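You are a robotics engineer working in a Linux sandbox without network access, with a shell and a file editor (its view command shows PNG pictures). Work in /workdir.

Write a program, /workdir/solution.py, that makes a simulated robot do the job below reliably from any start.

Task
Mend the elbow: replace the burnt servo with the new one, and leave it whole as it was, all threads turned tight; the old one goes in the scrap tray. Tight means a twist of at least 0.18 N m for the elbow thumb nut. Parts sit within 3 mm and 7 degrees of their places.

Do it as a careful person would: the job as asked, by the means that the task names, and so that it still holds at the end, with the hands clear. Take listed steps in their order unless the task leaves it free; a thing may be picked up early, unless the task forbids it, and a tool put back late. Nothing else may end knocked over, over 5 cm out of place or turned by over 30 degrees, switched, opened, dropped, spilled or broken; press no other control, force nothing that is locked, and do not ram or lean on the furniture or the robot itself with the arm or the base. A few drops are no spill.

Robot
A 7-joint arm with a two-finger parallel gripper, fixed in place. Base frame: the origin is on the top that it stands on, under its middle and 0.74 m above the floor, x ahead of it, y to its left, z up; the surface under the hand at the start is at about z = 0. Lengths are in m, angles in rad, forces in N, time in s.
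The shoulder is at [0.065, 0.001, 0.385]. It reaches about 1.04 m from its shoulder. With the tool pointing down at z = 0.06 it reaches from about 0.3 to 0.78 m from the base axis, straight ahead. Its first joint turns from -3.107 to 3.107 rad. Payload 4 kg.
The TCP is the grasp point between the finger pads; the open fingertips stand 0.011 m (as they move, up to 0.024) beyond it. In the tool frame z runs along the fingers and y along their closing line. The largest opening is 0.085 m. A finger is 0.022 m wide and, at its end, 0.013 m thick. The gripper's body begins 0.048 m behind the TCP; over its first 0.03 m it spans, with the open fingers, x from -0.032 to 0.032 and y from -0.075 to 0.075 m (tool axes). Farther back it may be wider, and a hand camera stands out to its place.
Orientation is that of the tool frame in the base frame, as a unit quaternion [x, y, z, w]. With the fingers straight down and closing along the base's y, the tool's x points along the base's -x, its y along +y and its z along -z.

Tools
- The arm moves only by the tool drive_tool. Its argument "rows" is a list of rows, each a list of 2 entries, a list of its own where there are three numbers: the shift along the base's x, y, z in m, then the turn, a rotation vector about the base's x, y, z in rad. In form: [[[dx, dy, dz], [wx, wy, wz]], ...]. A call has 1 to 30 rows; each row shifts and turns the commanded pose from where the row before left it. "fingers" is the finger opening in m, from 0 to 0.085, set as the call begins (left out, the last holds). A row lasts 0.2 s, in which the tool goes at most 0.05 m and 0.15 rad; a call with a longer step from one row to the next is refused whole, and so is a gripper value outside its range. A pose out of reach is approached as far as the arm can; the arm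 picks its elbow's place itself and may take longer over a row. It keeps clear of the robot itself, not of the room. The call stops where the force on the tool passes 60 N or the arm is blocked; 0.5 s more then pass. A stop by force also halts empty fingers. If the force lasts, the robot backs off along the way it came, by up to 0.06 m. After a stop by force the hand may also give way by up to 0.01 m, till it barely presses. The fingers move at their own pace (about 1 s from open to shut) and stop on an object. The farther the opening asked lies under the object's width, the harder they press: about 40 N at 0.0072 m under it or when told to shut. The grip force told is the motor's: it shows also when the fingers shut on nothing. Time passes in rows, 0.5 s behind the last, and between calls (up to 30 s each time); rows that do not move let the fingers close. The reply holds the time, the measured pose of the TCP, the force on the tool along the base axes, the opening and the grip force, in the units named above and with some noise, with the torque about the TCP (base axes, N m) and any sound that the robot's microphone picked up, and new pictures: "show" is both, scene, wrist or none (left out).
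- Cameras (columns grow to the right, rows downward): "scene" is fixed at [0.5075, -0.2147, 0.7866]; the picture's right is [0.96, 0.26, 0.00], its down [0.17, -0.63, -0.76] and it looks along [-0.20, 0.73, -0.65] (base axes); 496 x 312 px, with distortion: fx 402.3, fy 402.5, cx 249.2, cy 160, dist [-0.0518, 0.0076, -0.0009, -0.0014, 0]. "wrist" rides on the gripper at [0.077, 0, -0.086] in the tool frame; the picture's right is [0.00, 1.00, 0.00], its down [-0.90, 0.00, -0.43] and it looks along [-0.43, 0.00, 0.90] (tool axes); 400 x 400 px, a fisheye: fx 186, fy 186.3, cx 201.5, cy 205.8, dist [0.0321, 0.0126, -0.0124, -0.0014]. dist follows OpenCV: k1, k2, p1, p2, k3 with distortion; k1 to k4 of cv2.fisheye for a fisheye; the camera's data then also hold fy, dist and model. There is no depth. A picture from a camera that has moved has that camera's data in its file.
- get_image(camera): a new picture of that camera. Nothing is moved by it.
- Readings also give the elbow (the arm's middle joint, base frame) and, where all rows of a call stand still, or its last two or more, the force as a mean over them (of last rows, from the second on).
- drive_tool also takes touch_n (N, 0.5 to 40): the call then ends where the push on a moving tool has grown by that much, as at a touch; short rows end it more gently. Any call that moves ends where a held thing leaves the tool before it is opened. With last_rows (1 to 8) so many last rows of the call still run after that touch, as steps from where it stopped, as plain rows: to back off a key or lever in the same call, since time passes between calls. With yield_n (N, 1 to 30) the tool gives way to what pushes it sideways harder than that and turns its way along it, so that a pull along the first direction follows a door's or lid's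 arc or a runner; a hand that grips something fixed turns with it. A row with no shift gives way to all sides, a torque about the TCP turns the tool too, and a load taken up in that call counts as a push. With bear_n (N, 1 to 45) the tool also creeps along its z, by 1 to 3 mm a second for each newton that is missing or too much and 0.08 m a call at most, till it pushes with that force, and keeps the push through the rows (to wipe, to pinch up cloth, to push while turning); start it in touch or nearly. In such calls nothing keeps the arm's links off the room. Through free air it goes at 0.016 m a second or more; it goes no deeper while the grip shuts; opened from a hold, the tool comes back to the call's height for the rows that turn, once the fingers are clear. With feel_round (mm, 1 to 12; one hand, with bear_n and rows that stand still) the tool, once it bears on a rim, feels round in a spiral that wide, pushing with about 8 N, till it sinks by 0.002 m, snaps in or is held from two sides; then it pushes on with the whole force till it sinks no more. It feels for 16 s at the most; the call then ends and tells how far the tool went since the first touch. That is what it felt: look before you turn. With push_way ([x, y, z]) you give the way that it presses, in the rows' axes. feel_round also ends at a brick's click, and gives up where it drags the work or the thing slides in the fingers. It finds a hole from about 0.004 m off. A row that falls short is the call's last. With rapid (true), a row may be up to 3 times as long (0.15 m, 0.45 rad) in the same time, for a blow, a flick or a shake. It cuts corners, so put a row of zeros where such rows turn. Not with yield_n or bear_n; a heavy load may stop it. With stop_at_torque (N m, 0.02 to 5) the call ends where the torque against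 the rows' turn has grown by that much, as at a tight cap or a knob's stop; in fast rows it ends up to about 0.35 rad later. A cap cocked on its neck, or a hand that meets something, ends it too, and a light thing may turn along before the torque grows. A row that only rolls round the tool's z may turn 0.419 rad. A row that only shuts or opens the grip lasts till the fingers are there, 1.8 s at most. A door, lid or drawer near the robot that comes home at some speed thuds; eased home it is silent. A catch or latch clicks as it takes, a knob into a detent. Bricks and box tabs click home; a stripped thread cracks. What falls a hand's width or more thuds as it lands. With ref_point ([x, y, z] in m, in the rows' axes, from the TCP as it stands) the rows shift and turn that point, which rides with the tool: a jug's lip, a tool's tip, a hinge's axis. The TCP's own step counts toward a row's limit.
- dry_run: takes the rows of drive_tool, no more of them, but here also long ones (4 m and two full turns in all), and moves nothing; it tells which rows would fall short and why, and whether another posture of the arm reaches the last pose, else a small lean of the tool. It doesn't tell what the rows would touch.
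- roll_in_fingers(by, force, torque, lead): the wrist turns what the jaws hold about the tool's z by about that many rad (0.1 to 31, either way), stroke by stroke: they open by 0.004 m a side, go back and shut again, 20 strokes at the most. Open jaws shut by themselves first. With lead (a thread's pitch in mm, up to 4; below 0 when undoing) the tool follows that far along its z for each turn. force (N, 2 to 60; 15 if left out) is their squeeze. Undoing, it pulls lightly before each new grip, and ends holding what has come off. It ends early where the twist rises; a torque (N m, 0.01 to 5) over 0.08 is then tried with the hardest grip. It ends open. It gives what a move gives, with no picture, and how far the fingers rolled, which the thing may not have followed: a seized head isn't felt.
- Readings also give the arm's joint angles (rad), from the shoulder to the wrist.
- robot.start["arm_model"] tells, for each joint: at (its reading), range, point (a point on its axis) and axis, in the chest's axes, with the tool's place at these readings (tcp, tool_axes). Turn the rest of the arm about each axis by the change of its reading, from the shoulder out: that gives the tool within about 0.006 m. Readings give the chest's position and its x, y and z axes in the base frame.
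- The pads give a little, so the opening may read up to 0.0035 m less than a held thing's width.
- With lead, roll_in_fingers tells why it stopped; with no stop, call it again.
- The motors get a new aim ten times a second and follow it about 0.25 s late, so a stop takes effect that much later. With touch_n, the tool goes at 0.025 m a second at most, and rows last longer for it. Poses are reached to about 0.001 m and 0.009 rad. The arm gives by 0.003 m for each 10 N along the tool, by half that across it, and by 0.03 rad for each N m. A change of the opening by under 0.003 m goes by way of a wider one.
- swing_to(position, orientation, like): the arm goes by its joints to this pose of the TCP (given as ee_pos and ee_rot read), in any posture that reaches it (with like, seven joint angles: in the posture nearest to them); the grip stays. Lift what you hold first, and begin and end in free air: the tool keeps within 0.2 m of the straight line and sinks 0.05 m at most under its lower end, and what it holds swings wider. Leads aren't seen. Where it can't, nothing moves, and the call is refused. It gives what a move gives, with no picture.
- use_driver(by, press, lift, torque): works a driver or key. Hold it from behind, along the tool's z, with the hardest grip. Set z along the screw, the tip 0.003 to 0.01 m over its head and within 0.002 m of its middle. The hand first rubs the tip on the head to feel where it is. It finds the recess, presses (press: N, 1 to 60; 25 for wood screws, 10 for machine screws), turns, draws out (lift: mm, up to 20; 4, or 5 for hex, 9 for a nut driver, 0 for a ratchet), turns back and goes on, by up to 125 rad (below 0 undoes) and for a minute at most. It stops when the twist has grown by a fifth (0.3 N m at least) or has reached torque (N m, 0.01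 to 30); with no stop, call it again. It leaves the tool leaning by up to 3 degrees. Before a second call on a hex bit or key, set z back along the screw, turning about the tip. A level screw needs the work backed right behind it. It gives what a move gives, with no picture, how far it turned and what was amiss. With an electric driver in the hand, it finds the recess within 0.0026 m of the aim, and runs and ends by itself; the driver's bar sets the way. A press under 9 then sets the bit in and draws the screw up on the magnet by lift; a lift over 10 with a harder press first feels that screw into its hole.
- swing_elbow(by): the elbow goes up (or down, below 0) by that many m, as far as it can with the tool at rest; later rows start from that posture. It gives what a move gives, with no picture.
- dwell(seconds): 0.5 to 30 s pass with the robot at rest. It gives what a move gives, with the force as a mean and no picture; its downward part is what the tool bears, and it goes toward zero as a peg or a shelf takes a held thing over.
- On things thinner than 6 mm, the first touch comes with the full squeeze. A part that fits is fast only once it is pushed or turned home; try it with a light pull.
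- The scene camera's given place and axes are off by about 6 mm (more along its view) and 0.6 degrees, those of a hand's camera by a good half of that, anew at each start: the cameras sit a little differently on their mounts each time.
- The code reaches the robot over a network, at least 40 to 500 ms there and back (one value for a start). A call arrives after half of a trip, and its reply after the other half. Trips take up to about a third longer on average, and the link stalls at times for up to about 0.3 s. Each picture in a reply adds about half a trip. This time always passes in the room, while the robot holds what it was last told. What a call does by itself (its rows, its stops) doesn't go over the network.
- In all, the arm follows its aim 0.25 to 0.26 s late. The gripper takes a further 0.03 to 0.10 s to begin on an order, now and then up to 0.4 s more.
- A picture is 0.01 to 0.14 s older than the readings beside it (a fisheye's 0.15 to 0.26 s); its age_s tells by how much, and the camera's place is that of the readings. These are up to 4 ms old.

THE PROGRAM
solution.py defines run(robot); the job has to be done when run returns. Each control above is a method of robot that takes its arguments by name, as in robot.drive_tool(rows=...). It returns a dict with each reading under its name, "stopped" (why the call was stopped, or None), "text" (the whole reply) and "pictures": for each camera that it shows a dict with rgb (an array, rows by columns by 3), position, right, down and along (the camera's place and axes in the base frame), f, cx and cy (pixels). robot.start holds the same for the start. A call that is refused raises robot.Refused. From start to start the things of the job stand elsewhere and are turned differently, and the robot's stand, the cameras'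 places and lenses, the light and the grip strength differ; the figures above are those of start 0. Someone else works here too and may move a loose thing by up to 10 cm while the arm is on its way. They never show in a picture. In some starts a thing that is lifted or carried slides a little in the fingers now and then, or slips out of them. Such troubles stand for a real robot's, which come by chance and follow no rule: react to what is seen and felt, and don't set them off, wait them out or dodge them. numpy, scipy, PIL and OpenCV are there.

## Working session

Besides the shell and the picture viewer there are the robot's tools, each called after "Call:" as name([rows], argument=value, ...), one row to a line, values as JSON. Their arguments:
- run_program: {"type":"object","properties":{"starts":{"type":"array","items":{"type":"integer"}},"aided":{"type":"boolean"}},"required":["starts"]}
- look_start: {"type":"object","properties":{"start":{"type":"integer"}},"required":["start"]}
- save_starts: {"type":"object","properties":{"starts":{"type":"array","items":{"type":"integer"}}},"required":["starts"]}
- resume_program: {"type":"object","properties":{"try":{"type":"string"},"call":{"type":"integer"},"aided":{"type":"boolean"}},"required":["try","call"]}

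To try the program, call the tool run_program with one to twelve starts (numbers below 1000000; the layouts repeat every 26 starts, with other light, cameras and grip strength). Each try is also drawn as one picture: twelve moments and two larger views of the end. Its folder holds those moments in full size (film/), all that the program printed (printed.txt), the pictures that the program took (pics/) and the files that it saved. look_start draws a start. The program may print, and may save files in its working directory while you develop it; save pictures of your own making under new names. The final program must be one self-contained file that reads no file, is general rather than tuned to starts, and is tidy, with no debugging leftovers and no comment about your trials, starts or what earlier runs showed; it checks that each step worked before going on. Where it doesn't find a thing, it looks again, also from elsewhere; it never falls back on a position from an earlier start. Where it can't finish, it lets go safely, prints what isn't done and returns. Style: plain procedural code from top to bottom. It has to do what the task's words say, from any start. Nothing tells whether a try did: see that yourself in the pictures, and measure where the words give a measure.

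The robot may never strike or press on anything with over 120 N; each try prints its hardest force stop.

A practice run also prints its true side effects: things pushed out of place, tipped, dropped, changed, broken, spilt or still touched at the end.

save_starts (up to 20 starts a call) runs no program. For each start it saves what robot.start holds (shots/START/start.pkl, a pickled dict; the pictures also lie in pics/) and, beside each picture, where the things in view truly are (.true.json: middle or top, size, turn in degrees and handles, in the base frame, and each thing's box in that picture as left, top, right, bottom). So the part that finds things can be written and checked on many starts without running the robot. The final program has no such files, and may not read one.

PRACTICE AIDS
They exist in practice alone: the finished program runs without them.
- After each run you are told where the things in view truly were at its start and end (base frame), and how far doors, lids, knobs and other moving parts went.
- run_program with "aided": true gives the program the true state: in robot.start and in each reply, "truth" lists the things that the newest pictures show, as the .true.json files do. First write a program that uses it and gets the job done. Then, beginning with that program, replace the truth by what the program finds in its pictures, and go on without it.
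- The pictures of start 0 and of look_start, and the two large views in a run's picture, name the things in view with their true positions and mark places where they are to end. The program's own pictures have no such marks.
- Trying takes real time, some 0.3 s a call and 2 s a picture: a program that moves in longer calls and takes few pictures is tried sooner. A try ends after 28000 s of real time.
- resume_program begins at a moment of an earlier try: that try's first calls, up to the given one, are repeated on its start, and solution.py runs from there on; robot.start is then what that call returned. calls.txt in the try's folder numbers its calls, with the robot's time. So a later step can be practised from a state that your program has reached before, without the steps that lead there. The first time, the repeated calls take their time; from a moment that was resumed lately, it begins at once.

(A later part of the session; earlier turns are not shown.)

```bash
cd /workdir && cat dev/p1_model.py dev/p2_see.py
```

```text
"""Replace the burnt servo of the elbow joint with the new one."""
from itertools import product
from types import SimpleNamespace

import cv2
import numpy as np
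from scipy import ndimage
from scipy.spatial.transform import Rotation

PI = np.pi
UP = np.array([0.0, 0.0, 1.0])
SIDES = (-1, 1)


# ---------------------------------------------------------------- poses

def frame(x=0.0, y=0.0, z=0.0, yaw=0.0, turn=(0, 0, 0)):
    """A 4 x 4 pose: turned by a rotation vector, then about z, then shifted."""
    pose = np.eye(4)
    pose[:3, :3] = (Rotation.from_rotvec([0, 0, yaw]) * Rotation.from_rotvec(turn)).as_matrix()
    pose[:3, 3] = x, y, z
    return pose


def apply(pose, points):
    return np.asarray(points, float) @ pose[:3, :3].T + pose[:3, 3]


def inverse(pose):
    return np.linalg.inv(pose)


def raised(pose, by):
    return frame(z=by) @ pose


def wrap(angle):
    return (angle + PI) % (2 * PI) - PI


def yaw_of(pose):
    return np.arctan2(-pose[..., 0, 1], pose[..., 1, 1])


def turn_between(a, b):
    return Rotation.from_matrix(b[:3, :3] @ a[:3, :3].T).as_rotvec()


def distance(a, b):
    return np.linalg.norm(a[:3, 3] - b[:3, 3])


def angle(a, b):
    return np.linalg.norm(turn_between(a, b))


def grid(*axes):
    return np.stack(np.meshgrid(*axes, indexing="ij"), -1).reshape(-1, len(axes))


# ---------------------------------------------------------------- shapes

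ANGLES = np.radians(np.arange(0, 360, 15))
NORMALS = np.stack([np.cos(ANGLES), np.sin(ANGLES)], 1)


def disc(radius, x=0.0, y=0.0):
    return [(x, y, radius)]


def block(x0, x1, y0, y1, radius=0.5):
    x0, x1, y0, y1 = *sorted([x0, x1]), *sorted([y0, y1])
    return [(x, y, radius) for x in (x0 + radius, x1 - radius) for y in (y0 + radius, y1 - radius)]


def solid(circles, z0, z1, colour=None, rims="top"):
    """An upright prism over the hull of some circles (x, y, radius), all given in mm.

    rims names the outlines that show as edges; a solid without height is a hole's mouth or a mark.
    """
    circles = np.array(circles, float) / 1000
    fine = np.linspace(0, 2 * PI, 181)
    ways = np.stack([np.cos(fine), np.sin(fine)], 1)
    outer = circles[np.argmax(ways @ circles[:, :2].T + circles[:, 2], 1)]
    corners = outer[:, :2] + outer[:, 2:] * ways
    length = np.r_[0, np.cumsum(np.linalg.norm(np.diff(corners, axis=0), axis=1))]
    count = int(np.clip(length[-1] / 0.002, 12, 120))
    at = (np.arange(count) + 0.5) * length[-1] / count
    facing = np.interp(at, length, fine)
    return SimpleNamespace(
        outline=np.stack([np.interp(at, length, corners[:, k]) for k in (0, 1)], 1),
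        normals=np.stack([np.cos(facing), np.sin(facing)], 1),
        reach=np.max(NORMALS @ circles[:, :2].T + circles[:, 2], 1),
        z0=z0 / 1000, z1=z1 / 1000, colour=colour, rims=rims)


def shifted(shape, x, y, z):
    return [SimpleNamespace(**{**vars(piece), "outline": piece.outline + [x, y], "z0": piece.z0 + z,
                               "z1": piece.z1 + z, "reach": piece.reach + NORMALS @ [x, y]}) for piece in shape]


def at_height(points, z):
    return np.c_[points, np.full(len(points), z)]


def rims_of(piece):
    return np.vstack([at_height(piece.outline, piece.z0), at_height(piece.outline, piece.z1)])


def points_on(shape):
    """A thin cloud of points over the shape's ends."""
    points = []
    for piece in [piece for piece in shape if piece.z1 > piece.z0]:
        rims, middle = rims_of(piece), np.r_[piece.outline.mean(0), 0]
        points += [rims[::4], ((rims - middle) * [0.5, 0.5, 1] + middle)[::8]]
    return np.vstack(points)


def depth_in(piece, points):
    """How far points lie inside the outline of a solid."""
    return np.min(piece.reach - points[:, :2] @ NORMALS.T, 1)


def finger_reach(opening):
    """How far the fingertips stand beyond the TCP."""
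    return np.interp(opening, [0.02, 0.036, 0.045, 0.06, 0.085], [0.0241, 0.0231, 0.0218, 0.0189, 0.0107])


def hand_shape(opening):
    """Fingers, knuckles, body and camera in the tool frame."""
    half, tip = 500 * opening, 1000 * finger_reach(opening)
    shape = [solid(block(-11, 11, s * half, s * (half + 13)), tip - 45, tip) for s in SIDES]
    shape += [solid(block(-19, 19, s * (half + 2), s * (half + 35)), -70, tip - 44) for s in SIDES]
    shape += [solid(block(-15, 15, s * 45, s * 75), -90, -34) for s in SIDES]
    shape += [solid(block(-8, 8, s * (half + 13), s * (half + 42)), -50, tip - 31) for s in SIDES]
    return shape + [solid(block(-36, 36, -66, 66, 20), -140, -50), solid(block(40, 102, -22, 22, 8), -130, -70)]


JIG = [
    solid(block(-170, 149.7, -69.7, 69.7), 0, 11.8),
    solid([(-140, 0, 16), (0, 0, 22)], 12, 21.8, "white"),
    solid([(-114.8, 0, 5.8), (-60.2, 0, 5.8)], 21.8, 21.8),
    solid([(0, -50, 12), (0, 50, 12)], 12, 21.8),
    solid(block(-37.3, 15.3, -16, 16), 22, 35.8, rims=""),
    solid(block(-34.3, 12.6, -13.2, 13.2), 35.8, 35.8),
    solid(block(103, 116.4, -20, 20), 12, 71, rims=""),
    *[solid(block(103, 116.4, 16 * s, 20 * s), 71, 79.5) for s in SIDES],
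    *[solid(disc(7, 0, 50 * s), 22, 84) for s in SIDES],
    *[solid(disc(3, 0, 50 * s), 84, 103, rims="") for s in SIDES],
    *[solid(disc(3.5, x, 58.2 * s), 11.8, 11.8) for x in (-158.6, 138.3) for s in SIDES]]
SERVO = [
    solid(block(-22.4, 22.4, -12.2, 12.2, 1), 1, 34.4, "dark", "top foot"),
    solid(block(-22.4, 22.4, -12.2, 12.2, 1), 30.8, 30.8),
    solid(disc(8, 11), 34.4, 37, rims=""),
    solid(disc(2.8, 11), 37, 44),
    *[solid(disc(1.3, 19.3 * s, 9.4 * t), 34.9, 34.9) for s in SIDES for t in SIDES]]
HORN = [
    solid(disc(13.8), 1, 12, "red", "top foot"),
    *[solid(disc(2.2, 0, 9 * s), 12, 19.6) for s in SIDES]]
FOREARM = [
    solid([(-50, 0, 13), (85, 0, 13)], 0.6, 12, "orange", "top foot"),
    solid(disc(17.8, -50), 0.6, 12, "orange", "top foot"),
    solid([(-10.2, 0, 3.3), (40.2, 0, 3.3)], 12, 12),
    solid(disc(3.9, 85.3), 12, 12),
    solid(disc(4.7, -50), 12, 23),
    *[solid(disc(2.5, -50, 9.1 * s), 12, 12) for s in SIDES]]
BRIDGE = [
    solid([(0, -50, 12.9), (0, 50, 12.9)], 0, 10, "grey", "top foot"),
    solid(disc(5.5), 10, 10),
    *[solid(disc(3.5, 0, 50 * s), 10, 10) for s in SIDES]]
NUT = [
    solid(disc(13.5), 3.8, 15, "dark", "top foot"),
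    solid(disc(8), 0, 3.8, rims=""),
    solid(disc(5), 15, 15),
    solid(disc(2.7), 15, 15)]
TRAY = [solid(block(-70, 70, -55, 55, 9), 3, 35, "red")]
TRAY_WALLS = [
    solid(block(-70, 70, -55, 55), 0, 4),
    *[solid(block(-70, 70, 51 * s, 55 * s), 0, 35) for s in SIDES],
    *[solid(block(66 * s, 70 * s, -55, 55), 0, 35) for s in SIDES]]


def new_part(name, shape, seat, rise, grips, lead, marks=(), alike=(0,), screwed=False):
    """A part and how it is handled; lengths are given in mm.

    seat: its place on the jig; rise: the TCP's height over its foot in a grip; grips: the hand's yaw
    against the part and the width there; lead: how far over the seat it begins to engage;
    alike: turns that leave its outline the same; marks: spots of another colour that tell these apart.
    """
    return SimpleNamespace(
        name=name, shape=shape, seat=np.array(seat) / 1000, rise=rise / 1000, lead=lead / 1000,
        grips=[(yaw, width / 1000) for yaw, width in grips], marks=np.reshape(marks, (-1, 3)) / 1000,
        alike=alike, screwed=screwed, pose=None, spot=None)


def new_parts():
    """The nuts, bridge, forearm, horn and burnt servo in the order of taking off, then the new servo."""
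    across, along, all_round = (PI / 2, -PI / 2), (0, PI), np.arange(8) * PI / 4
    servo = dict(shape=SERVO, seat=(-11, 0, 22), rise=42, lead=14, marks=[(11, 0, 44)], alike=(0, PI),
                 grips=[*product(across, [45]), *product(along, [24.4])])
    return [
        *[new_part(name, NUT, (0, y, 94), 26.5, product(all_round, [27.4]), 9, screwed=True)
          for name, y in (("front nut", -50), ("back nut", 50))],
        new_part("bridge", BRIDGE, (0, 0, 84), 26, product(across, [26]), 19),
        new_part("forearm", FOREARM, (50, 0, 71), 25.5, product(along, [26]), 9),
        new_part("horn", HORN, (0, 0, 59), 26, product(across + along, [28]), 7,
                 marks=[(0, 9, 19.6), (0, -9, 19.6)], alike=np.radians(np.arange(-90, 90, 4))),
        new_part("burnt servo", **servo),
        new_part("new servo", **servo)]


# ---------------------------------------------------------------- pictures

def camera_pose(view, mount=None):
    """Where the camera of a view really stood, given the error of its mount."""
    mount = view.mount if mount is None else mount
    return view.given @ frame(*mount[:3], turn=mount[3:])


def project(view, points, mount=None):
    camera = camera_pose(view, mount)
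    x, y, z = np.moveaxis((points - camera[:3, 3]) @ camera[:3, :3], -1, 0)
    lens, k = view.lens, view.lens["dist"]
    if lens["model"] == "fisheye":
        radius = np.hypot(x, y) + 1e-12
        angle = np.minimum(np.arctan2(radius, z), 1.3)
        s = angle * angle
        scale = angle * (1 + s * (k[0] + s * (k[1] + s * (k[2] + s * k[3])))) / radius
        u, v = x * scale, y * scale
    else:
        x, y = x / np.maximum(z, 1e-3), y / np.maximum(z, 1e-3)
        s = np.minimum(x * x + y * y, 2)
        scale = 1 + s * (k[0] + s * (k[1] + s * k[4]))
        u = x * scale + 2 * k[2] * x * y + k[3] * (s + 2 * x * x)
        v = y * scale + 2 * k[3] * x * y + k[2] * (s + 2 * y * y)
    return np.stack([lens["f"] * u + lens["cx"], lens["fy"] * v + lens["cy"]], -1)


def sample(image, pixels):
    """The image's values at an array of pixel positions; zero outside."""
    flat = pixels.reshape(-1, 2).astype(np.float32)
    rows = np.pad(flat, ((0, 1024 - len(flat) % 1024), (0, 0))).reshape(-1, 1024, 2)
    values = cv2.remap(image, rows, None, cv2.INTER_LINEAR)
    return values.reshape(-1, *image.shape[2:])[:len(flat)].reshape(*pixels.shape[:-1], *image.shape[2:])


def paint(mask, view, points, value):
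    """Fill the outline that a convex heap of points has in the picture."""
    hull = cv2.convexHull(np.round(project(view, points)).astype(np.int32))
    cv2.fillConvexPoly(mask, hull, value)


def tool_pose(reply):
    return frame(*reply["ee_pos"], turn=Rotation.from_quat(reply["ee_rot"]).as_rotvec())


def ramp(value, low, high):
    return np.clip((value - low) / (high - low), 0, 1)


def colours_of(view):
    """For each colour of the job, how much each pixel has it. Colours are judged against the bench's wood."""
    red, green, blue = np.moveaxis(np.log(view.rgb + 8), -1, 0)
    tone = np.stack([red - green, blue - green, green], -1)
    tan = (view.clear > 0) & (green > 3.8) & (abs(red - green - 0.17) < 0.17) & (abs(blue - green + 0.45) < 0.27)
    wood = np.median(tone[tan], 0) if tan.sum() > 500 else [0.15, -0.3, 5.1]
    warm, cool, light = np.moveaxis(tone - wood, -1, 0).astype(np.float32)
    neutral = ramp(cool - warm, 0.15, 0.3)
    bluish = ramp(cool - warm, 0.55, 0.7)
    ruddy = ramp(warm + cool, 0.35, 0.6) * ramp(warm, 0.25, 0.45)
    return {
        "wood": ramp(np.hypot(warm / 0.1, cool / 0.17), 1.2, 0.8) * ramp(light, -1.3, -0.9),
        "white": neutral * ramp(light, -0.4, -0.1),
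        "grey": neutral * ramp(light, -1.2, -0.8) * ramp(light, 0.35, 0.15),
        "dark": np.maximum(ramp(cool, 0.05, 0.17) * ramp(light, 0, -0.25) * (1 - ruddy), bluish),
        "blue": bluish,
        "brass": ramp(cool, 0.15, -0.1) * (1 - ruddy),
        "orange": ramp(warm, 0.08, 0.16) * ramp(warm - cool, 0, 0.1) * (1 - ruddy),
        "red": ruddy}


def view_of(reply, camera, mount, holding=False):
    """A picture with its camera's pose and a mask of the pixels that show the scene or a held part."""
    lens = reply["pictures"][camera]
    view = SimpleNamespace(lens=lens, mount=mount, given=np.eye(4), tool=tool_pose(reply))
    view.given[:3] = np.array([lens["right"], lens["down"], lens["along"], lens["position"]]).T
    view.rgb = cv2.GaussianBlur(lens["rgb"].astype(np.float32), (0, 0), 0.6)
    view.clear = np.ones(view.rgb.shape[:2], np.float32)
    if lens["model"] == "fisheye":
        rows, columns = np.indices(view.clear.shape)
        view.clear[np.hypot(columns - lens["cx"], rows - lens["cy"]) > 1.1 * lens["f"]] = 0
        view.clear[rows > lens["cy"] + 0.63 * lens["f"]] = 0
        for piece in hand_shape(reply["gripper_width"])[:6]:
            paint(view.clear, view, apply(view.tool, rims_of(piece)), 0)
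        view.clear = cv2.erode(view.clear, np.ones((5, 5)))
        if holding:
            half = reply["gripper_width"] / 2 - 0.001
            paint(view.clear, view, apply(view.tool, grid([0.011], [-half, half], [-0.018, 0.03])), 1)
    view.colours = colours_of(view)
    return view


def hidden(points, eye, things):
    """Which points the eye can't see because one of the things (shape, pose) is in the way."""
    result = np.zeros(len(points), bool)
    for shape, pose in things:
        back = inverse(pose)
        start = apply(back, points)
        ray = apply(back, eye) - start
        for piece in shape:
            if piece.z1 == piece.z0:
                continue
            depth = np.c_[piece.reach - start[:, :2] @ NORMALS.T, piece.z1 - start[:, 2], start[:, 2] - piece.z0]
            rate = np.c_[ray[:, :2] @ NORMALS.T, ray[:, 2], -ray[:, 2]] + 1e-12
            crossing = (depth - 0.0003) / rate
            enters = np.max(np.where(rate < 0, crossing, 0), 1)
            leaves = np.min(np.where(rate > 0, crossing, 1), 1)
            result |= np.maximum(enters, 0) < leaves
    return result


def edges_of(shape):
    """Points along the shape's edges, and the edges' directions there."""
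    points, ways = [], []
    for piece in shape:
        keep = np.ones(len(piece.outline), bool)
        for other in shape:
            if other is not piece and (other.z0, other.z1) == (piece.z0, piece.z1) and other.z1 > other.z0:
                keep &= depth_in(other, piece.outline) < 0.0003
        for rim, z in (("top", piece.z1), ("foot", piece.z0)):
            if rim in piece.rims:
                points.append(at_height(piece.outline[keep], z))
                ways.append(at_height(piece.normals[keep, ::-1] * [-1, 1], 0))
    return np.vstack(points), np.vstack(ways)


def match_edges(view, points, ways, mount, radius):
    """For each model edge point: the nearby picture edge, its normal and its contrast."""
    pixels = project(view, points, mount)
    along = project(view, points + 0.0005 * ways, mount) - pixels
    along /= np.linalg.norm(along, axis=1, keepdims=True) + 1e-12
    across = along[:, ::-1] * [1, -1]
    offsets = np.arange(-radius - 1, radius + 1.01, 0.5)
    line = pixels[:, None] + offsets[:, None] * across[:, None]
    profile = sum(sample(view.rgb, line + step * along[:, None]) for step in (-1, 0, 1)) / 3
    slope = np.linalg.norm(profile[:, 2:] - profile[:, :-2], axis=2)
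    before, middle, after = slope[:, :-2], slope[:, 1:-1], slope[:, 2:]
    peaks = np.where((middle >= before) & (middle > after), middle, 0)
    best = np.argmax(np.sqrt(peaks) * np.exp(-0.5 * (offsets[2:-2] / radius) ** 2), 1)
    each = np.arange(len(points))
    a, b, c = before[each, best], middle[each, best], after[each, best]
    offset = offsets[2:-2][best] + 0.25 * np.clip((a - c) / (a - 2 * b + c - 1e-9), -1, 1)
    return pixels + offset[:, None] * across, across, peaks[each, best]


def fit(views, shape, pose, leeway, axes=None, others=(), radii=(4, 3, 2, 1.5, 1.5)):
    """Move the shape till its edges lie on those in the pictures.

    leeway is how far it may plausibly be off along and about the axes (its own, if none are given);
    six more figures let the camera's mount vary too. Returns the pose, the share of its visible
    edges that were found, and the mount's error.
    """
    points, ways = edges_of(shape)
    axes = pose if axes is None else axes
    scale = np.pad(leeway, (0, 12 - len(leeway)))
    free = np.flatnonzero(scale)

    def state(x):
        change = np.zeros(12)
        change[free] = x * scale[free]
        return axes @ frame(*change[:3], turn=change[3:6]) @ inverse(axes) @ pose, views[0].mount + change[6:]

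    def misfit(x):
        now, mount = state(x)
        return np.concatenate([np.sum((project(view, apply(now, points[seen]), mount) - target) * across, 1)
                               for view, seen, target, across, _ in matches])

    x = np.zeros(len(free))
    for span in radii:
        now, mount = state(x)
        world, matches = apply(now, points), []
        for view in views:
            seen = sample(view.clear, project(view, world, mount)) > 0.99
            seen &= ~hidden(world, camera_pose(view, mount)[:3, 3], [(shape, now), *others])
            if seen.any():
                found = match_edges(view, world[seen], ways[seen] @ now[:3, :3].T, mount, span)
                matches.append((view, seen, *found))
        if sum(match[1].sum() for match in matches) < 12:
            return pose, 0.0, views[0].mount
        contrast = np.concatenate([match[4] for match in matches])
        error = misfit(x)
        slopes = np.array([(misfit(x + 0.01 * step) - error) / 0.01 for step in np.eye(len(x))]).T
        change = np.zeros(len(x))
        for _ in range(6):
            weight = np.minimum(contrast / 25, 1) ** 2 / (1 + ((error + slopes @ change) / (0.25 * span)) ** 2)
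            change = -np.linalg.solve(slopes.T * weight @ slopes + np.eye(len(x)), slopes.T * weight @ error + x)
        x += change
    found = (np.abs(misfit(x)) < 0.7) & (contrast > 6)
    return state(x)[0], found.mean(), state(x)[1]


def agreement(views, shape, poses):
    """For each pose, how well the shape's colours show inside its outline and end there: 1 at best, 0 for not."""
    score, seen, full = np.zeros(len(poses)), np.zeros(len(poses)), 0
    for piece in [piece for piece in shape if piece.colour]:
        keep = np.arange(len(piece.outline)) % (1 + len(piece.outline) // 20) == 0
        for other in shape:
            if other is not piece and other.z1 > other.z0 and other.z1 >= piece.z1:
                keep &= depth_in(other, piece.outline) < -0.001
        outline, normals = piece.outline[keep], piece.normals[keep]
        full += len(outline) * 2
        for view in views:
            eye = np.einsum("nji,nj->ni", poses[:, :3, :3], camera_pose(view)[:3, 3] - poses[:, :3, 3])
            near_side = eye[:, :2] @ normals.T > np.sum(outline * normals, 1)
            level = np.where(near_side, piece.z0, piece.z1)[..., None] * UP
            sign = view.clear * (2 * view.colours[piece.colour] - 1)
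            for out, weight in ((-0.003, 1), (0.005, -1)):
                points = (at_height(outline + out * normals, 0) + level) @ poses[:, :3, :3].transpose(0, 2, 1)
                pixels = project(view, points + poses[:, None, :3, 3])
                score += weight * sample(sign, pixels).sum(1)
                seen += sample(view.clear, pixels).sum(1)
    return score / np.maximum(seen, 0.7 * full)


def spread(places, turns):
    """The poses with each of the turns at each of the places."""
    poses = np.tile(turns, (len(places), 1, 1))
    poses[:, :3, 3] += np.repeat(places, len(turns), 0)
    return poses


def yaws(angles):
    return np.array([frame(yaw=yaw) for yaw in angles])


def best_match(views, shape, poses):
    """The best of the poses by colour, bettered by small level shifts and turns, and its score."""
    if not len(poses):
        return None, 0.0
    scores = np.concatenate([agreement(views, shape, poses[k:k + 5000]) for k in range(0, len(poses), 5000)])
    best = poses[np.argmax(scores)]
    steps = np.linspace(-0.006, 0.006, 7)
    turns = yaws(np.linspace(-0.12, 0.12, 7)) @ frame(*-best[:3, 3]) @ best
    poses = spread(best[:3, 3] + grid(steps, steps, [0]), turns)
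    scores = agreement(views, shape, poses)
    return poses[np.argmax(scores)], scores.max()


def showing(views, colour, points):
    """Which points have the colour close by in most of the views that show them."""
    votes = np.zeros(len(points))
    for view in views:
        pixels = project(view, points)
        votes += sample(view.clear, pixels) * (sample(cv2.dilate(view.colours[colour], np.ones((5, 5))), pixels) - 0.4)
    return votes > 0
```

```bash
cd /workdir && cat dev/p3_move.py dev/p4_find.py
```

```text
# ---------------------------------------------------------------- the bench

CELL = 0.0025
MAP_CORNER, MAP_SIZE = np.array([-0.65, -0.45]), (520, 360)
MAP_POINTS = at_height(MAP_CORNER + CELL * grid(*map(np.arange, MAP_SIZE)), 0)


def cells_of(job, points):
    """The cells of the bench's map, which lies in the jig's frame, under some points, and the points' heights."""
    local = apply(inverse(job.jig), points)
    index = np.clip(np.round((local[..., :2] - MAP_CORNER) / CELL).astype(int), 0, np.array(MAP_SIZE) - 1)
    return index[..., 0], index[..., 1], local[..., 2]


def footprint(job, points):
    rows, columns, _ = cells_of(job, points)
    hull = cv2.convexHull(np.c_[columns, rows].astype(np.int32))
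    return cv2.fillConvexPoly(np.zeros(MAP_SIZE, np.uint8), hull, 1) > 0


def depth_inside(mask):
    return CELL * cv2.distanceTransform(mask.astype(np.uint8), cv2.DIST_L2, 5)


def things(job, but=None):
    """The shapes and poses of all known things that stand on the bench."""
    known = [(JIG, job.jig), (TRAY_WALLS, job.tray)]
    known += [(part.shape, part.pose) for part in job.parts if part is not but and part is not job.held]
    return [(shape, pose) for shape, pose in known if pose is not None]


def map_bench(job, views):
    """Map where the bench top is, and where something unknown stands on it."""
    wood, other = np.zeros(MAP_SIZE, bool), np.zeros(MAP_SIZE, bool)
    for view in views:
        open_view = np.ones_like(view.clear)
        for shape, pose in things(job):
            for piece in shape:
                paint(open_view, view, apply(pose, rims_of(piece)), 0)
        pixels = project(view, apply(job.jig, MAP_POINTS)).reshape(*MAP_SIZE, 2)
        seen = sample(view.clear * cv2.erode(open_view, np.ones((7, 7))), pixels) > 0.99
        is_wood = sample(view.colours["wood"], pixels) > 0.5
        wood |= seen & is_wood
        other |= seen & ~is_wood
    patches, _ = ndimage.label(ndimage.binary_opening(wood, iterations=3))
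    wood = patches == 1 + np.argmax(np.bincount(patches.ravel(), minlength=2)[1:])
    top = footprint(job, apply(job.jig, MAP_POINTS[wood.ravel()]))
    unknown = ndimage.binary_opening(top & other & ~wood, iterations=2)
    unknown = ndimage.binary_fill_holes(ndimage.binary_closing(unknown, iterations=8))
    job.margin = depth_inside(top)
    job.unknown = np.where(unknown, np.minimum(0.1 + 0.025 * np.ceil(depth_inside(unknown) / 0.0125), 0.3), 0)


def height_map(job, known):
    heights = job.unknown.copy()
    for shape, pose in known:
        for piece in [piece for piece in shape if piece.z1 > piece.z0]:
            rims = apply(pose, rims_of(piece))
            under = footprint(job, rims)
            heights[under] = np.maximum(heights[under], round(cells_of(job, rims)[2].max(), 3))
    return heights


def room_among(job, known):
    """For each height that occurs, a map of the level distance to whatever stands higher; below 0 inside it."""
    heights = height_map(job, known)
    levels = np.unique(heights)
    gaps = [depth_inside(heights <= level) - depth_inside(heights > level) for level in levels]
    return levels, np.minimum(np.array(gaps) - CELL / 2, 0.1)


def clearance(job, room, poses, points):
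    """For each pose, the least level gap between the points that ride on it and the room's things."""
    levels, gaps = room
    poses = np.reshape(poses, (-1, 4, 4))
    rows, columns, heights = cells_of(job, points @ poses[:, :3, :3].transpose(0, 2, 1) + poses[:, None, :3, 3])
    return gaps[np.maximum(np.searchsorted(levels, heights, "right") - 1, 0), rows, columns].min(1)


# ---------------------------------------------------------------- moving

FIRST_AXIS = np.array([0.06, 0.0, 0.0])
SHOULDER = np.array([0.065, 0.0, 0.385])
ARM_LENGTH, HAND_LENGTH = 0.728, 0.31
MOST_TWIST = 2.8
TRUST_IN_READING = 0.4
PAD = 0.015
LOOKOUT = 0.35
STILL = [[0, 0, 0], [0, 0, 0]]


def pointing_down(x=0.0, y=0.0, z=0.0, yaw=0.0, pitch=0.0):
    return frame(x, y, z, yaw, turn=(0, PI + pitch, 0))


def bearing(pose):
    return np.arctan2(pose[..., 1, 3], pose[..., 0, 3] - FIRST_AXIS[0])


def radius(pose):
    return np.hypot(pose[..., 1, 3], pose[..., 0, 3] - FIRST_AXIS[0])


def twist(tool):
    """About what the last joint reads at this pose; at 0 the hand's camera is on the far side."""
    return wrap(yaw_of(tool) - bearing(tool) + PI)


def hand_over(pose, z, turned=0.0, farthest=0.68):
    """A pose of the hand at a height over a thing, or as near to that as the arm comes with ease."""
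    way, out = bearing(pose), np.clip(radius(pose), 0.33, farthest)
    return pointing_down(FIRST_AXIS[0] + out * np.cos(way), out * np.sin(way), z, way - PI + turned)


def within_reach(tool, pivot=(0, 0, PAD)):
    """The pose, leant outward about the pivot as far as the arm's length demands."""
    about = frame(*apply(tool, pivot), yaw=bearing(tool))
    for lean in np.arange(0, 0.8, 0.004):
        leant = about @ frame(turn=(0, -lean, 0)) @ inverse(about) @ tool
        if np.linalg.norm(apply(leant, [0, 0, -HAND_LENGTH]) - SHOULDER) < ARM_LENGTH:
            break
    return leant


def path(start, goal, joint, step):
    """Poses from start to goal, round the robot's base and turning the way that the last joint allows."""
    swing = wrap(bearing(goal) - bearing(start))
    spin = wrap(yaw_of(goal) - yaw_of(start) - swing)
    if abs(joint + spin) > PI and abs(spin) > 0.3:
        spin -= 2 * PI * np.sign(spin)
    lean0, lean1 = (turn_between(pointing_down(yaw=yaw_of(pose)), pose) for pose in (start, goal))
    length = distance(start, goal) * (1.6 if abs(swing) > 1 else 1)
    count = int(max(length / step, (abs(spin + swing) + np.linalg.norm(lean1 - lean0)) / 0.13)) + 1
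    poses = []
    for share in np.linspace(0, 1, count + 1):
        pose = frame(turn=lean0 + share * (lean1 - lean0)) @ pointing_down(yaw=yaw_of(start) + share * (spin + swing))
        pose[:3, 3] = start[:3, 3] + share * (goal[:3, 3] - start[:3, 3])
        if abs(swing) > 1:
            way, out = bearing(start) + share * swing, radius(start) + share * (radius(goal) - radius(start))
            pose[:2, 3] = FIRST_AXIS[0] + out * np.cos(way), out * np.sin(way)
        poses.append(pose)
    return poses


def rows_along(poses):
    return [[(b[:3, 3] - a[:3, 3]).tolist(), turn_between(a, b).tolist()] for a, b in zip(poses, poses[1:])]


def last_joint(job):
    return job.reply["joint angles"][6]


def take_reply(job, reply):
    """Note a reply after which the arm's aim is wherever the tool stands."""
    job.reply, job.aim = reply, tool_pose(reply)


def move(job, goal, step=0.045, **options):
    """Drive the tool to the goal; False if it was stopped or fell short."""
    goal = within_reach(goal, job.grip[:3, 3] if job.held else (0, 0, PAD))
    rows = rows_along(path(job.aim, goal, last_joint(job), step))
    for first in range(0, len(rows), 30):
        take_reply(job, job.robot.drive_tool(rows=rows[first:first + 30], **options))
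        if job.reply["stopped"]:
            return False
    if distance(job.aim, goal) > 0.004 or angle(job.aim, goal) > 0.04:
        return False
    job.aim = frame(*TRUST_IN_READING * (job.aim[:3, 3] - goal[:3, 3])) @ goal
    return True


def can_reach(job, tool):
    """Whether the arm can come over this pose and go down to it."""
    above = within_reach(raised(tool, max(job.aim[2, 3] - tool[2, 3], 0.06)))
    poses = path(job.aim, above, last_joint(job), 1)
    poses = poses[:-1:3] + [above, tool]
    return "would fall short" not in job.robot.dry_run(rows=rows_along(poses))["text"]


def set_fingers(job, opening):
    job.reply = job.robot.drive_tool(rows=[STILL], fingers=opening)


def rise(job, z):
    """Go straight up to a height, unless the tool is there already."""
    return job.aim[2, 3] > z - 0.001 or move(job, raised(job.aim, z - job.aim[2, 3]))


def travel(job, goal):
    """Go up as far as is needed to pass over all things, across, and gently down to the goal."""
    points = points_on(hand_shape(job.reply["gripper_width"]))
    if job.held:
        points = np.vstack([points, apply(job.grip, points_on(job.held.shape))])
    room = room_among(job, things(job))
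    lowest = max(min(job.aim[2, 3], LOOKOUT), goal[2, 3])
    for z in [*np.arange(lowest, LOOKOUT, 0.02), LOOKOUT]:
        ends = [within_reach(raised(pose, z - pose[2, 3])) for pose in (job.aim, goal)]
        if clearance(job, room, raised(np.array(path(*ends, last_joint(job), 0.015)), -0.015), points).min() > 0.012:
            break
    if not (rise(job, z) and move(job, raised(goal, z - goal[2, 3]))):
        return False
    return z < goal[2, 3] + 0.001 or move(job, goal, step=0.02, touch_n=4)


def look(job):
    job.reply = job.robot.drive_tool(rows=[STILL], show="wrist")
    return view_of(job.reply, "wrist", job.mount, holding=job.held is not None)


# ---------------------------------------------------------------- finding things

def seat_of(job, part):
    return job.jig @ frame(*part.seat)


def on_seat(job, part, height):
    """Whether the part is in line with its seat and at most so far over it."""
    x, y, z = (inverse(seat_of(job, part)) @ part.pose)[:3, 3]
    turned = 0 if part.screwed else angle(seat_of(job, part), part.pose)
    return np.hypot(x, y) < 0.0025 and -0.003 < z < height and turned < 0.1


def colour_inside(views, shape, pose):
    """How much of the shape's own colour shows just inside the rim of its top."""
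    body = shape[0]
    points = apply(pose, at_height(body.outline - 0.003 * body.normals, body.z1))
    pixels = [(view, project(view, points)) for view in views]
    return (sum(sample(view.clear * view.colours[body.colour], at).sum() for view, at in pixels)
            / max(sum(sample(view.clear, at).sum() for view, at in pixels), 0.3 * len(points)))


def confirm(job, part, views, pose=None):
    """Whether the pictures show the part about at its last pose, or at the given one; if so, note it exactly."""
    pose = part.pose if pose is None else pose
    engaged = distance(pose, seat_of(job, part)) < 0.012
    leeway = [0.0005, 0.0005, 0.003, 0.01, 0.01, 0.04] if engaged else [0.003, 0.003, 0, 0, 0, 0.08]
    others = things(job, but=part)
    pose, share, _ = fit(views, part.shape, pose, leeway, others=others)
    if len(part.marks):
        turned = [pose @ frame(yaw=yaw) for yaw in part.alike]
        colour = part.shape[0].colour
        tint = [sum(sample(view.colours[colour], project(view, apply(each, part.marks))).mean() for view in views)
                for each in turned]
        if np.min(tint) < tint[np.argmin(np.abs(part.alike))] - 0.2 * len(views):
            pose, share, _ = fit(views, part.shape, turned[np.argmin(tint)], leeway, others=others)
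    if share < 0.45 or colour_inside(views, part.shape, pose) < 0.6:
        return False
    part.pose = pose
    return True


def search(job, part, views):
    """Search the pictures for a part that stands upright anywhere on the bench or on a low thing."""
    floors = height_map(job, things(job, but=part)).ravel()
    floors[job.unknown.ravel() > 0] = 0
    every_other = np.all(grid(*map(np.arange, MAP_SIZE)) % 2 == 0, 1)
    places = apply(job.jig, (MAP_POINTS + floors[:, None] * UP)[every_other & (job.margin.ravel() > 0) & (floors < 0.03)])
    for other in job.parts:
        if other is not part and other.pose is not None:
            places = places[depth_in(other.shape[0], apply(inverse(other.pose), places)) < -0.008]
    places = places[showing(views, part.shape[0].colour, places + part.shape[0].z1 / 2 * UP)]
    turns = [0] if part.screwed or len(part.alike) > 2 else np.arange(0, 2 * PI, PI / 15)
    was = 0 if part.pose is None else yaw_of(part.pose)
    for _ in range(4):
        pose, score = best_match(views, part.shape, spread(places, yaws(was + np.array(turns))))
        if score < 0.5:
            return False
        if part.shape is BRIDGE and abs(wrap(yaw_of(pose) - was)) > PI / 2:
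            pose = pose @ frame(yaw=PI)
        if confirm(job, part, views, pose):
            return True
        places = places[np.linalg.norm(places - pose[:3, 3], axis=1) > 0.015]
    return False


def lookouts(job, near):
    """Poses of the hand from which to search: over the given pose first, then along the whole bench."""
    yield hand_over(near, 0.22)
    for pose in (near, job.jig, job.jig @ frame(-0.25, -0.05), job.jig @ frame(0.3, -0.05)):
        for turned in (0, PI / 2, -PI / 2):
            yield hand_over(pose, LOOKOUT, turned, farthest=0.6)


def find(job, part):
    """Find a part that is not where it was thought to be."""
    for tool in lookouts(job, job.jig if part.pose is None else part.pose):
        if travel(job, tool):
            views = [look(job)]
            fell_back = part.pose is not None and distance(part.pose, seat_of(job, part)) < 0.06
            if fell_back and confirm(job, part, views, seat_of(job, part)) or search(job, part, views):
                return
    raise RuntimeError(f"the {part.name} is nowhere to be seen")


def sight_tray(job, views):
    """Whether the pictures show the tray; if so, note its pose."""
    places = apply(job.jig, grid(np.arange(-0.7, 0.7, 0.008), np.arange(-0.5, 0.5, 0.008), [0]))
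    places = places[showing(views, "red", places + 0.02 * UP)]
    pose, score = best_match(views, TRAY, spread(places, yaws(np.arange(0, PI, PI / 15))))
    if score > 0.45:
        job.tray = fit(views, TRAY, pose, [0.004, 0.004, 0, 0, 0, 0.06])[0]
    return score > 0.45


def find_tray(job):
    for tool in lookouts(job, job.jig if job.tray is None else job.tray):
        if travel(job, tool) and sight_tray(job, [look(job)]):
            return
    raise RuntimeError("the scrap tray is nowhere to be seen")


def sight_elbow(views, whole):
    """The jig's rough pose and how sure it is, from the orange forearm and what lies around it."""
    places = grid(np.arange(-0.9, 1, 0.008), np.arange(-0.95, 0.95, 0.008), [0])
    places = places[showing(views, "orange", places + 0.08 * UP)]
    pose, score = best_match(views, shifted(whole, -0.065, 0, 0), spread(places, yaws(np.arange(0, 2 * PI, PI / 18))))
    return (None, 0) if pose is None else (pose @ frame(-0.065), score)


def calibrate(job, views, whole):
    """Fit the jig's pose and the error of the hand camera's mount to pictures taken at several yaws."""
    leeway = [0.005, 0.005, 0.0007, 0.002, 0.002, 0.03, 0.004, 0.004, 0.006, 0.008, 0.008, 0.008]
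    job.jig, share, job.mount = fit(views, whole, job.jig, leeway, radii=(5, 4, 3, 2, 1.5, 1.5))
    for view in views:
        view.mount = job.mount
    return share > 0.6


def views_from(job, tools):
    return [look(job) for tool in tools if move(job, tool)]


def find_elbow(job, whole):
    """Find the elbow with the fixed camera or by looking around, and return pictures of it from above."""
    if not rise(job, LOOKOUT + 0.01):
        raise RuntimeError("the hand can't rise")
    first = bearing(job.aim)
    for swing in (0, 0, 0.6, -0.6, 1.2, -1.2, 1.8, -1.8):
        job.reply = job.robot.drive_tool(rows=[STILL], show="both")
        sights = [sight_elbow([view_of(job.reply, camera, job.mount)], whole) for camera in ("scene", "wrist")]
        for pose, score in sorted(sights, key=lambda sight: -sight[1]):
            if score > 0.2:
                turns = np.sign(last_joint(job) + 1e-6) * np.array([PI / 2, 0, -PI / 2])
                views = views_from(job, [hand_over(pose, LOOKOUT, turned, farthest=0.62) for turned in turns])
                job.jig, score = sight_elbow(views, whole)
                if len(views) > 1 and score > 0.25 and calibrate(job, views, whole):
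                    return views, turns[::-1]
        move(job, hand_over(frame(*FIRST_AXIS, yaw=first + swing) @ frame(0.45), LOOKOUT + 0.01))
    raise RuntimeError("the elbow is nowhere to be seen")


def survey(job):
    """Find the elbow, the tray and the new servo, map the bench, and choose where the parts will wait."""
    *fitted, new_servo = job.parts
    whole = JIG + [piece for part in fitted for piece in shifted(part.shape, *part.seat)]
    set_fingers(job, 0.085)
    high, turns = find_elbow(job, whole)
    close = views_from(job, [hand_over(job.jig, z, turned, farthest=0.7) for z, turned in zip((0.17, 0.2, 0.16), turns)])
    if not calibrate(job, high + close, whole):
        raise RuntimeError("the elbow doesn't look as the leaflet shows it")
    for part in fitted:
        part.pose = seat_of(job, part)
    map_bench(job, high + close)
    if not sight_tray(job, high):
        find_tray(job)
    if not search(job, new_servo, high):
        find(job, new_servo)
    map_bench(job, high + close)
    for part in sorted(fitted[:-1], key=lambda part: -len(part.shape[0].outline)):
        part.spot = free_spot(job, part, grip_options(job, part)[0])
```

```bash
cd /workdir && cat dev/p5_job.py; cat dev/wrap.py
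```

```text
# ---------------------------------------------------------------- choosing grips and places

SLACK = 0.017
TRIES = 8
NUDGES = [(0, 0), (0.0012, 0), (-0.0012, 0), (0, 0.0012), (0, -0.0012)]


def seat_tool(job, part, grip):
    """The tool's pose that puts a part, held so, on its seat; a nut may be turned any way."""
    turns = np.arange(0, 2 * PI, PI / 12) if part.screwed else [0]
    return min((seat_of(job, part) @ frame(yaw=yaw) @ inverse(grip) for yaw in turns), key=lambda t: abs(twist(t)))


def suits_seat(job, part, grip, width, room):
    """Whether the hand, holding the part so, can bring it to its seat and open there."""
    tool = seat_tool(job, part, grip)
    return (abs(twist(tool)) < MOST_TWIST and tool[2, 2] < -0.99
            and clearance(job, room, tool, points_on(hand_shape(width + SLACK / 2)))[0] > 0)


def grip_options(job, part):
    """The ways to grip a part where it is, best first: its pose in the tool frame and the width."""
    room, options = room_among(job, things(job, but=part)), []
    for (yaw, width), pitch in product(part.grips, (0, -0.3, 0.3)):
        height = part.rise - PAD + 0.011 * abs(pitch)
        tool = within_reach(part.pose @ pointing_down(z=height, yaw=yaw, pitch=pitch) @ frame(z=-PAD))
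        grip = inverse(tool) @ part.pose
        gap = clearance(job, room, tool, points_on(hand_shape(width + SLACK)))[0]
        cost = 30 * max(0.02 - gap, 0) + 2 * (gap < 0.002) + 2 * abs(pitch) + 4 * abs(grip[1, 2])
        cost += 0.1 * abs(twist(tool)) + 0.1 * abs(twist(seat_tool(job, part, grip)))
        cost += 0 if suits_seat(job, part, grip, width, room) else 1
        if abs(twist(tool)) < MOST_TWIST:
            options.append((cost, grip, width))
    return [option[1:] for option in sorted(options, key=lambda option: option[0])]


def free_spot(job, part, hold):
    """A pose on the bare bench, near the jig, where the part can be set down and taken up again."""
    grip, width = hold
    known = things(job, but=part)
    known += [(other.shape, other.spot) for other in job.parts if other is not part and other.spot is not None]
    new_servo = job.parts[-1]
    if part is not new_servo and not on_seat(job, new_servo, 0.01):
        known.append(([solid(disc(45), 0, 44)], new_servo.pose))
    room = room_among(job, known)
    yaw, usual = part.grips[0]
    points = np.vstack([points_on(part.shape), apply(inverse(grip), points_on(hand_shape(width + SLACK))),
                        apply(pointing_down(z=part.rise, yaw=yaw), points_on(hand_shape(usual + SLACK)[:-1]))])
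    places = grid(np.arange(-0.45, 0.45, 0.01), np.arange(-0.3, 0.3, 0.01), [0])
    spots = job.jig @ spread(places, yaws(np.arange(4) * PI / 2))
    tools = spots @ inverse(grip)
    rim = at_height(part.shape[0].outline[::4], 0) @ spots[:, :3, :3].transpose(0, 2, 1) + spots[:, None, :3, 3]
    margin = job.margin[cells_of(job, rim)[:2]].min(1)
    usable = (margin > 0.015) & (radius(tools) > 0.29) & (radius(tools) < 0.71) & (abs(twist(tools)) < 2.4)
    spots, tools, margin = spots[usable], tools[usable], margin[usable]
    gap = np.concatenate([clearance(job, room, some, points) for some in np.array_split(spots, 10)])
    cost = np.linalg.norm(spots[:, :3, 3] - job.jig[:3, 3], axis=1) + 0.02 * abs(twist(tools))
    cost += 20 * np.maximum(0.022 - gap, 0) + 8 * np.maximum(0.045 - margin, 0) + 3 * np.maximum(0.35 - radius(tools), 0)
    for k in np.argsort(cost)[:200:10]:
        if gap[k] > 0.004 and can_reach(job, tools[k]):
            return spots[k]
    raise RuntimeError(f"there is no room on the bench for the {part.name}")


# ---------------------------------------------------------------- handling parts

def holds(job):
    return abs(job.reply["gripper_width"] - job.width + 0.001) < 0.004


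def fit_in_hand(job, view, grip, leeway):
    pose, share, _ = fit([view], job.held.shape, view.tool @ grip, leeway, axes=view.tool @ frame(z=PAD))
    return inverse(view.tool) @ pose, share


def watch(job):
    """Measure how the held part lies in the fingers. False if it has slid, or is gone."""
    if not holds(job):
        return False
    view, before = look(job), job.grip
    sag = 0.04 if len(job.held.shape[0].outline) > 100 else 0.008
    job.grip, share = fit_in_hand(job, view, before, [0.0003, 0.001, 0.002, 0.015, sag, 0.05])
    slides = [frame(*shift) for shift in grid([-0.007, 0, 0.007], [0], [-0.009, -0.003, 0.003, 0.009])]
    slides += [frame(z=0.02, turn=(0, pitch, 0)) @ frame(z=-0.02) for pitch in (-0.4, -0.25, -0.1, 0.1, 0.25, 0.4)]
    slid, best = max((fit_in_hand(job, view, slide @ before, [0.003, 0.001, 0.003, 0.015, 0.06, 0.05])
                      for slide in slides), key=lambda result: result[1])
    if best > share + 0.15:
        job.grip = slid
    return max(share, best) > 0.45 and distance(job.grip, before) < 0.003 and angle(job.grip, before) < 0.1


def let_go(job):
    """Open the fingers and draw the hand back from the part."""
    part, job.held = job.held, None
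    part.pose = tool_pose(job.reply) @ job.grip
    set_fingers(job, job.width + SLACK)
    move(job, job.aim @ frame(z=-0.05), step=0.012)


def note_loss(job):
    """The held part has left the fingers: find where it has come to rest."""
    part, job.held = job.held, None
    part.pose = tool_pose(job.reply) @ job.grip
    rise(job, max(job.aim[2, 3], 0.16))
    set_fingers(job, 0.07)
    find(job, part)


def roll(job, **how):
    take_reply(job, job.robot.roll_in_fingers(**how))
    return job.reply["text"]


def unscrew(job):
    """Turn the nut between the fingers off its stud; False if it isn't held in the end."""
    return any("come off" in roll(job, by=-31, force=25, torque=0.6, lead=-1) for _ in range(5))


def tighten(job):
    """Run the nut down its stud; False if the twist never rises to the torque."""
    return any("rose to the torque" in roll(job, by=31, force=15, torque=0.3, lead=1) for _ in range(5))


def close_in(job, part):
    """Bring the open fingers round the part, looking at it on the way. False if it is no longer there."""
    for job.grip, job.width in grip_options(job, part):
        if can_reach(job, part.pose @ inverse(job.grip)):
            break
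    else:
        raise RuntimeError(f"the {part.name} is out of the hand's reach")
    set_fingers(job, job.width + SLACK)
    views = []
    for height in (0.06, 0):
        was, tool = part.pose, raised(part.pose @ inverse(job.grip), height)
        if height:
            arrived = travel(job, tool)
        else:
            arrived = move(job, raised(tool, 0.035)) and move(job, tool, step=0.004, touch_n=4)
            arrived = arrived or distance(job.aim, tool) < 0.003
        views.append(look(job))
        seen = confirm(job, part, views[-1:]) or height > 0 and search(job, part, views)
        if not (arrived and seen and distance(was, part.pose) < (0.015 if height else 0.004)
                and angle(was, part.pose) < 0.3):
            rise(job, tool[2, 3] + 0.06)
            if not seen:
                find(job, part)
            return False
    return confirm(job, part, views)


def pick_up(job, part):
    """Grip the part, unscrewing it if need be, and lift it clear. False if it isn't held in the end."""
    if not close_in(job, part):
        return False
    job.grip = inverse(tool_pose(job.reply)) @ part.pose
    if part.screwed and on_seat(job, part, part.lead) and not unscrew(job):
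        rise(job, job.aim[2, 3] + 0.06)
        return False
    set_fingers(job, 0)
    job.held = part
    if not holds(job):
        let_go(job)
        return False
    job.grip, _ = fit_in_hand(job, look(job), job.grip, [0.0003, 0.0015, 0.003 if part.screwed else 0.001, 0.02, 0.01, 0.08])
    if not move(job, raised(job.aim, part.lead + 0.008), step=0.003, touch_n=15) and holds(job):
        raise RuntimeError(f"the {part.name} doesn't come free")
    return True


def put_down(job):
    """Set the held part down on the bare bench, and see where it stands."""
    part = job.held
    for _ in range(TRIES):
        if not holds(job):
            return note_loss(job)
        if part.spot is None or abs(twist(part.spot @ inverse(job.grip))) > MOST_TWIST:
            part.spot = free_spot(job, part, (job.grip, job.width))
        if not travel(job, raised(part.spot @ inverse(job.grip), 0.025)):
            part.spot = None if holds(job) else part.spot
            continue
        watch(job)
        if not holds(job):
            continue
        tool = part.spot @ inverse(job.grip)
        move(job, raised(tool, -0.012), step=0.002, touch_n=2.5)
        if holds(job) and job.aim[2, 3] < tool[2, 3] + 0.012:
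            let_go(job)
            spot, part.spot = part.spot, None
            views = [look(job)]
            return confirm(job, part, views, spot) or search(job, part, views) or find(job, part)
        if holds(job):
            job.unknown[footprint(job, apply(part.spot, points_on(part.shape)))] = 0.1
            part.spot = None
    raise RuntimeError(f"the {part.name} can't be set down")


def insert(job):
    """Lower the held part onto its seat. False if it has slid in the fingers or doesn't go in."""
    part = job.held
    rest = 0.0078 if part.screwed else 0.002
    if not (suits_seat(job, part, job.grip, job.width, room_among(job, things(job)))
            and travel(job, raised(seat_tool(job, part, job.grip), part.lead + 0.012))):
        return False
    for nudge in NUDGES:
        if not watch(job):
            return False
        tool = seat_tool(job, part, job.grip) @ frame(*nudge)
        for height in (0.007, 0.003):
            move(job, raised(tool, part.lead + height), step=0.003, touch_n=4)
        for force in (4, 8):
            move(job, raised(tool, -0.005), step=0.001, touch_n=force)
        if not holds(job):
            return False
        if job.aim[2, 3] < tool[2, 3] + rest:
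            return True
        move(job, raised(job.aim, tool[2, 3] + part.lead + 0.012 - job.aim[2, 3]), step=0.003, touch_n=15)
    return False


# ---------------------------------------------------------------- the steps of the job

def take_off(job, part):
    """Take a part off the jig and leave it on the bench."""
    for _ in range(TRIES):
        if pick_up(job, part):
            put_down(job)
        if cells_of(job, part.pose[:3, 3])[2] < 0.005:
            return
    raise RuntimeError(f"the {part.name} doesn't come off")


def in_tray(job, part):
    return np.all(np.abs(apply(inverse(job.tray), part.pose[:3, 3])) < [0.06, 0.045, 0.02])


def tray_tool(job):
    """The tool's pose that sets the held part in the middle of the tray, the fingers along its long side."""
    tools = [job.tray @ frame(z=0.004, yaw=yaw) @ inverse(job.grip) for yaw in np.arange(4) * PI / 2]
    tools = [tool for tool in tools if abs(tool[:3, 1] @ job.tray[:3, 0]) > 0.7]
    return within_reach(min(tools, key=lambda tool: abs(twist(tool))), job.grip[:3, 3])


def lay_in_tray(job):
    """Set the held part down in the tray, after seeing from close by that the tray still stands there."""
    part = job.held
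    for _ in range(TRIES):
        was = job.tray
        arrived = travel(job, raised(tray_tool(job), 0.07))
        if not holds(job):
            return note_loss(job)
        if not sight_tray(job, [look(job)]):
            find_tray(job)
        elif arrived and distance(was, job.tray) < 0.02:
            tool = tray_tool(job)
            move(job, raised(tool, 0.05))
            move(job, raised(tool, -0.015), step=0.003, touch_n=2.5)
            if job.aim[2, 3] < tool[2, 3] + 0.02:
                let_go(job)
                views = [look(job)]
                return sight_tray(job, views) and search(job, part, views)
    raise RuntimeError("the scrap tray can't be reached")


def scrap(job, part):
    """Take the burnt servo out and leave it in the tray."""
    for _ in range(TRIES):
        if pick_up(job, part):
            lay_in_tray(job)
        if in_tray(job, part):
            return
    raise RuntimeError(f"the {part.name} doesn't get into the tray")


def put_on(job, part):
    """Take a part from the bench and fit it; a nut is turned tight."""
    for _ in range(TRIES):
        if not pick_up(job, part):
            continue
        if not insert(job):
            put_down(job)
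            continue
        tight = not part.screwed or tighten(job)
        let_go(job)
        views = [look(job)]
        if not (confirm(job, part, views, seat_of(job, part)) or confirm(job, part, views)):
            find(job, part)
        if tight and on_seat(job, part, 0.002):
            return
    raise RuntimeError(f"the {part.name} doesn't go onto its seat")


def stand_back(job):
    """Leave the hand open and empty, well over the bench."""
    if job.held and holds(job):
        try:
            put_down(job)
        except (RuntimeError, job.robot.Refused):
            move(job, raised(job.aim, -job.aim[2, 3]), step=0.004, touch_n=3)
    if job.held:
        let_go(job)
    rise(job, 0.25)


def run(robot):
    job = SimpleNamespace(robot=robot, parts=new_parts(), mount=np.zeros(6), jig=None, tray=None, held=None)
    take_reply(job, robot.start)
    *nuts, bridge, forearm, horn, burnt_servo, new_servo = job.parts
    steps = [("survey the bench", survey)]
    steps += [(f"take off the {part.name}", take_off, part) for part in (*nuts, bridge, forearm, horn)]
    steps += [("put the burnt servo in the scrap tray", scrap, burnt_servo)]
    steps += [(f"fit the {part.name}", put_on, part) for part in (new_servo, horn, forearm, bridge, *nuts)]
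    try:
        while steps:
            _, action, *part = steps[0]
            action(job, *part)
            steps.pop(0)
        print("Done: the new servo is in, both nuts are tight, and the burnt servo is in the tray.")
    except (RuntimeError, robot.Refused) as trouble:
        print(f"Stopped, as {trouble}. Not done: {'; '.join(step[0] for step in steps)}.")
    stand_back(job)


# ================================================================ dev wrapper
import pickle as _pk, time as _tm, traceback as _tb
np.set_printoptions(suppress=True, linewidth=250)
_L = SimpleNamespace(f=None, n=0, depth=0, job=None, truth={}, pics=0)
def _log(*a):
    print("  " * _L.depth + " ".join(str(x) for x in a), file=_L.f, flush=True)
def _rel(T):
    if T is None: return None
    if _L.job is not None and _L.job.jig is not None: T = inverse(_L.job.jig) @ T
    return "(%.1f %.1f %.1f y%.1f t%.1f)" % (*(T[:3, 3] * 1000), np.degrees(yaw_of(T)), np.degrees(np.arccos(min(1, abs(T[2, 2])))))
class _Proxy:
    def __init__(s, r): s.r, s.start, s.Refused = r, r.start, r.Refused
    def __getattr__(s, name):
        def call(**k):
            r = getattr(s.r, name)(**k); _L.n += 1
            if name == "dry_run":
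                if "fall short" in r["text"]: _log("#%d dry" % _L.n, r["text"][:200].replace("\n", " "))
                return r
            skip = ("t:", "ee_", "contact_f", "wrist_t", "gripper_w", "grip_f", "joint a", "elbow:", "chest", "joints allow", "stopped", "stops so", "truth")
            ex = " | ".join(l for l in r["text"].split("\n") if not l.startswith(skip))
            o = {a: (round(b, 4) if isinstance(b, float) else b) for a, b in k.items() if a != "rows"}
            _log("#%d t%.0f" % (_L.n, r["t"]), name[:5], len(k.get("rows", [])), o or "", _rel(tool_pose(r)), "F", r["contact_force"], "w%.1f" % (r["gripper_width"] * 1000), "q7 %.2f el %.2f" % (r["joint angles"][6], r["elbow"][2]), "STOP " + r["stopped"][:70] if r["stopped"] else "", ex[:260] if "show" not in k else "")
            if r.get("pictures"):
                j = _L.job
                _pk.dump({**r, "_state": dict(mount=j.mount, jig=j.jig, tray=j.tray, held=j.held and j.held.name, grip=getattr(j, "grip", None), width=getattr(j, "width", None), poses={p.name: p.pose for p in j.parts})}, open("c%03d.pkl" % _L.n, "wb"))
                _L.truth = r.get("truth", [])
            return r
        return call
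def _true(part):
    key = "nut" if part.screwed else part.name
    c = [t for t in _L.truth if key in t["name"] and "centre" in t]
    if not c: return ""
    off = {"horn": (0, 0, -.01), "forearm": (-.015, 0, -.012), "bridge": (0, 0, -.005), "nut": (0, 0, -.0075)}.get(key, (0, 0, -.022))
    ref = part.pose if part.pose is not None and part is not _L.job.held else tool_pose(_L.job.reply)
    t = min(c, key=lambda t: np.linalg.norm(np.array(t["centre"]) - ref[:3, 3]))
    return "TRUE " + _rel(frame(*t["centre"], np.radians(t["yaw"])) @ frame(*off)) + " tilt %d" % t["tilt"]
def _trace(name, enter=True):
    fn = globals()[name]
    def g(job, *a, **k):
        _L.job = job
        part = a[0] if a and hasattr(a[0], "name") else job.held
        if enter: _log(">", name, part.name if part else ""); _L.depth += 1
        t0 = _tm.process_time(); _L.shares = []
        try: res = fn(job, *a, **k)
        finally: _L.depth -= enter
        if name in ("confirm", "search", "find"): _log("<", name, part.name, res, _rel(part.pose), _true(part), "shares", _L.shares)
        elif name in ("watch", "pick_up"): _log("<", name, res, "grip", np.round(job.grip[:3, 3] * 1000, 1), np.round(np.degrees(job.grip[:2, 2]), 1), _rel(tool_pose(job.reply) @ job.grip), _true(part) if name == "watch" else "", "shares", _L.shares[:1], max(_L.shares[1:] or [0]))
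        elif name == "free_spot": _log("<", name, part.name, _rel(res))
        elif name == "calibrate": _log("<", name, res, _L.shares, np.round(job.mount * 1000, 1), np.round(job.jig[:3, 3] * 1000, 1), np.round(np.degrees(yaw_of(job.jig)), 1))
        elif name == "sight_tray": _log("<", name, res, _rel(job.tray), _L.shares)
        elif name == "insert": _log("<", name, res, _rel(tool_pose(job.reply) @ job.grip))
        elif name == "survey": _pk.dump({k: v for k, v in vars(job).items() if k != "robot"}, open("survey.pkl", "wb"))
        return res
    globals()[name] = g
for _n in ("survey", "take_off", "scrap", "put_on", "pick_up", "put_down", "insert", "find", "find_tray", "note_loss", "lay_in_tray", "stand_back"): _trace(_n)
for _n in ("confirm", "search", "watch", "free_spot", "calibrate", "sight_tray"): _trace(_n, False)
_fit = fit
def fit(*a, **k):
    r = _fit(*a, **k); _L.shares = getattr(_L, "shares", []) + [round(float(r[1]), 2)]; return r
_run = run
def run(robot):
    _L.f = open("log.txt", "w")
    try: _run(_Proxy(robot))
    except Exception: _log(_tb.format_exc()); print(_tb.format_exc()[-700:])
    print("calls", _L.n, "cpu %.0f" % _tm.process_time())
```

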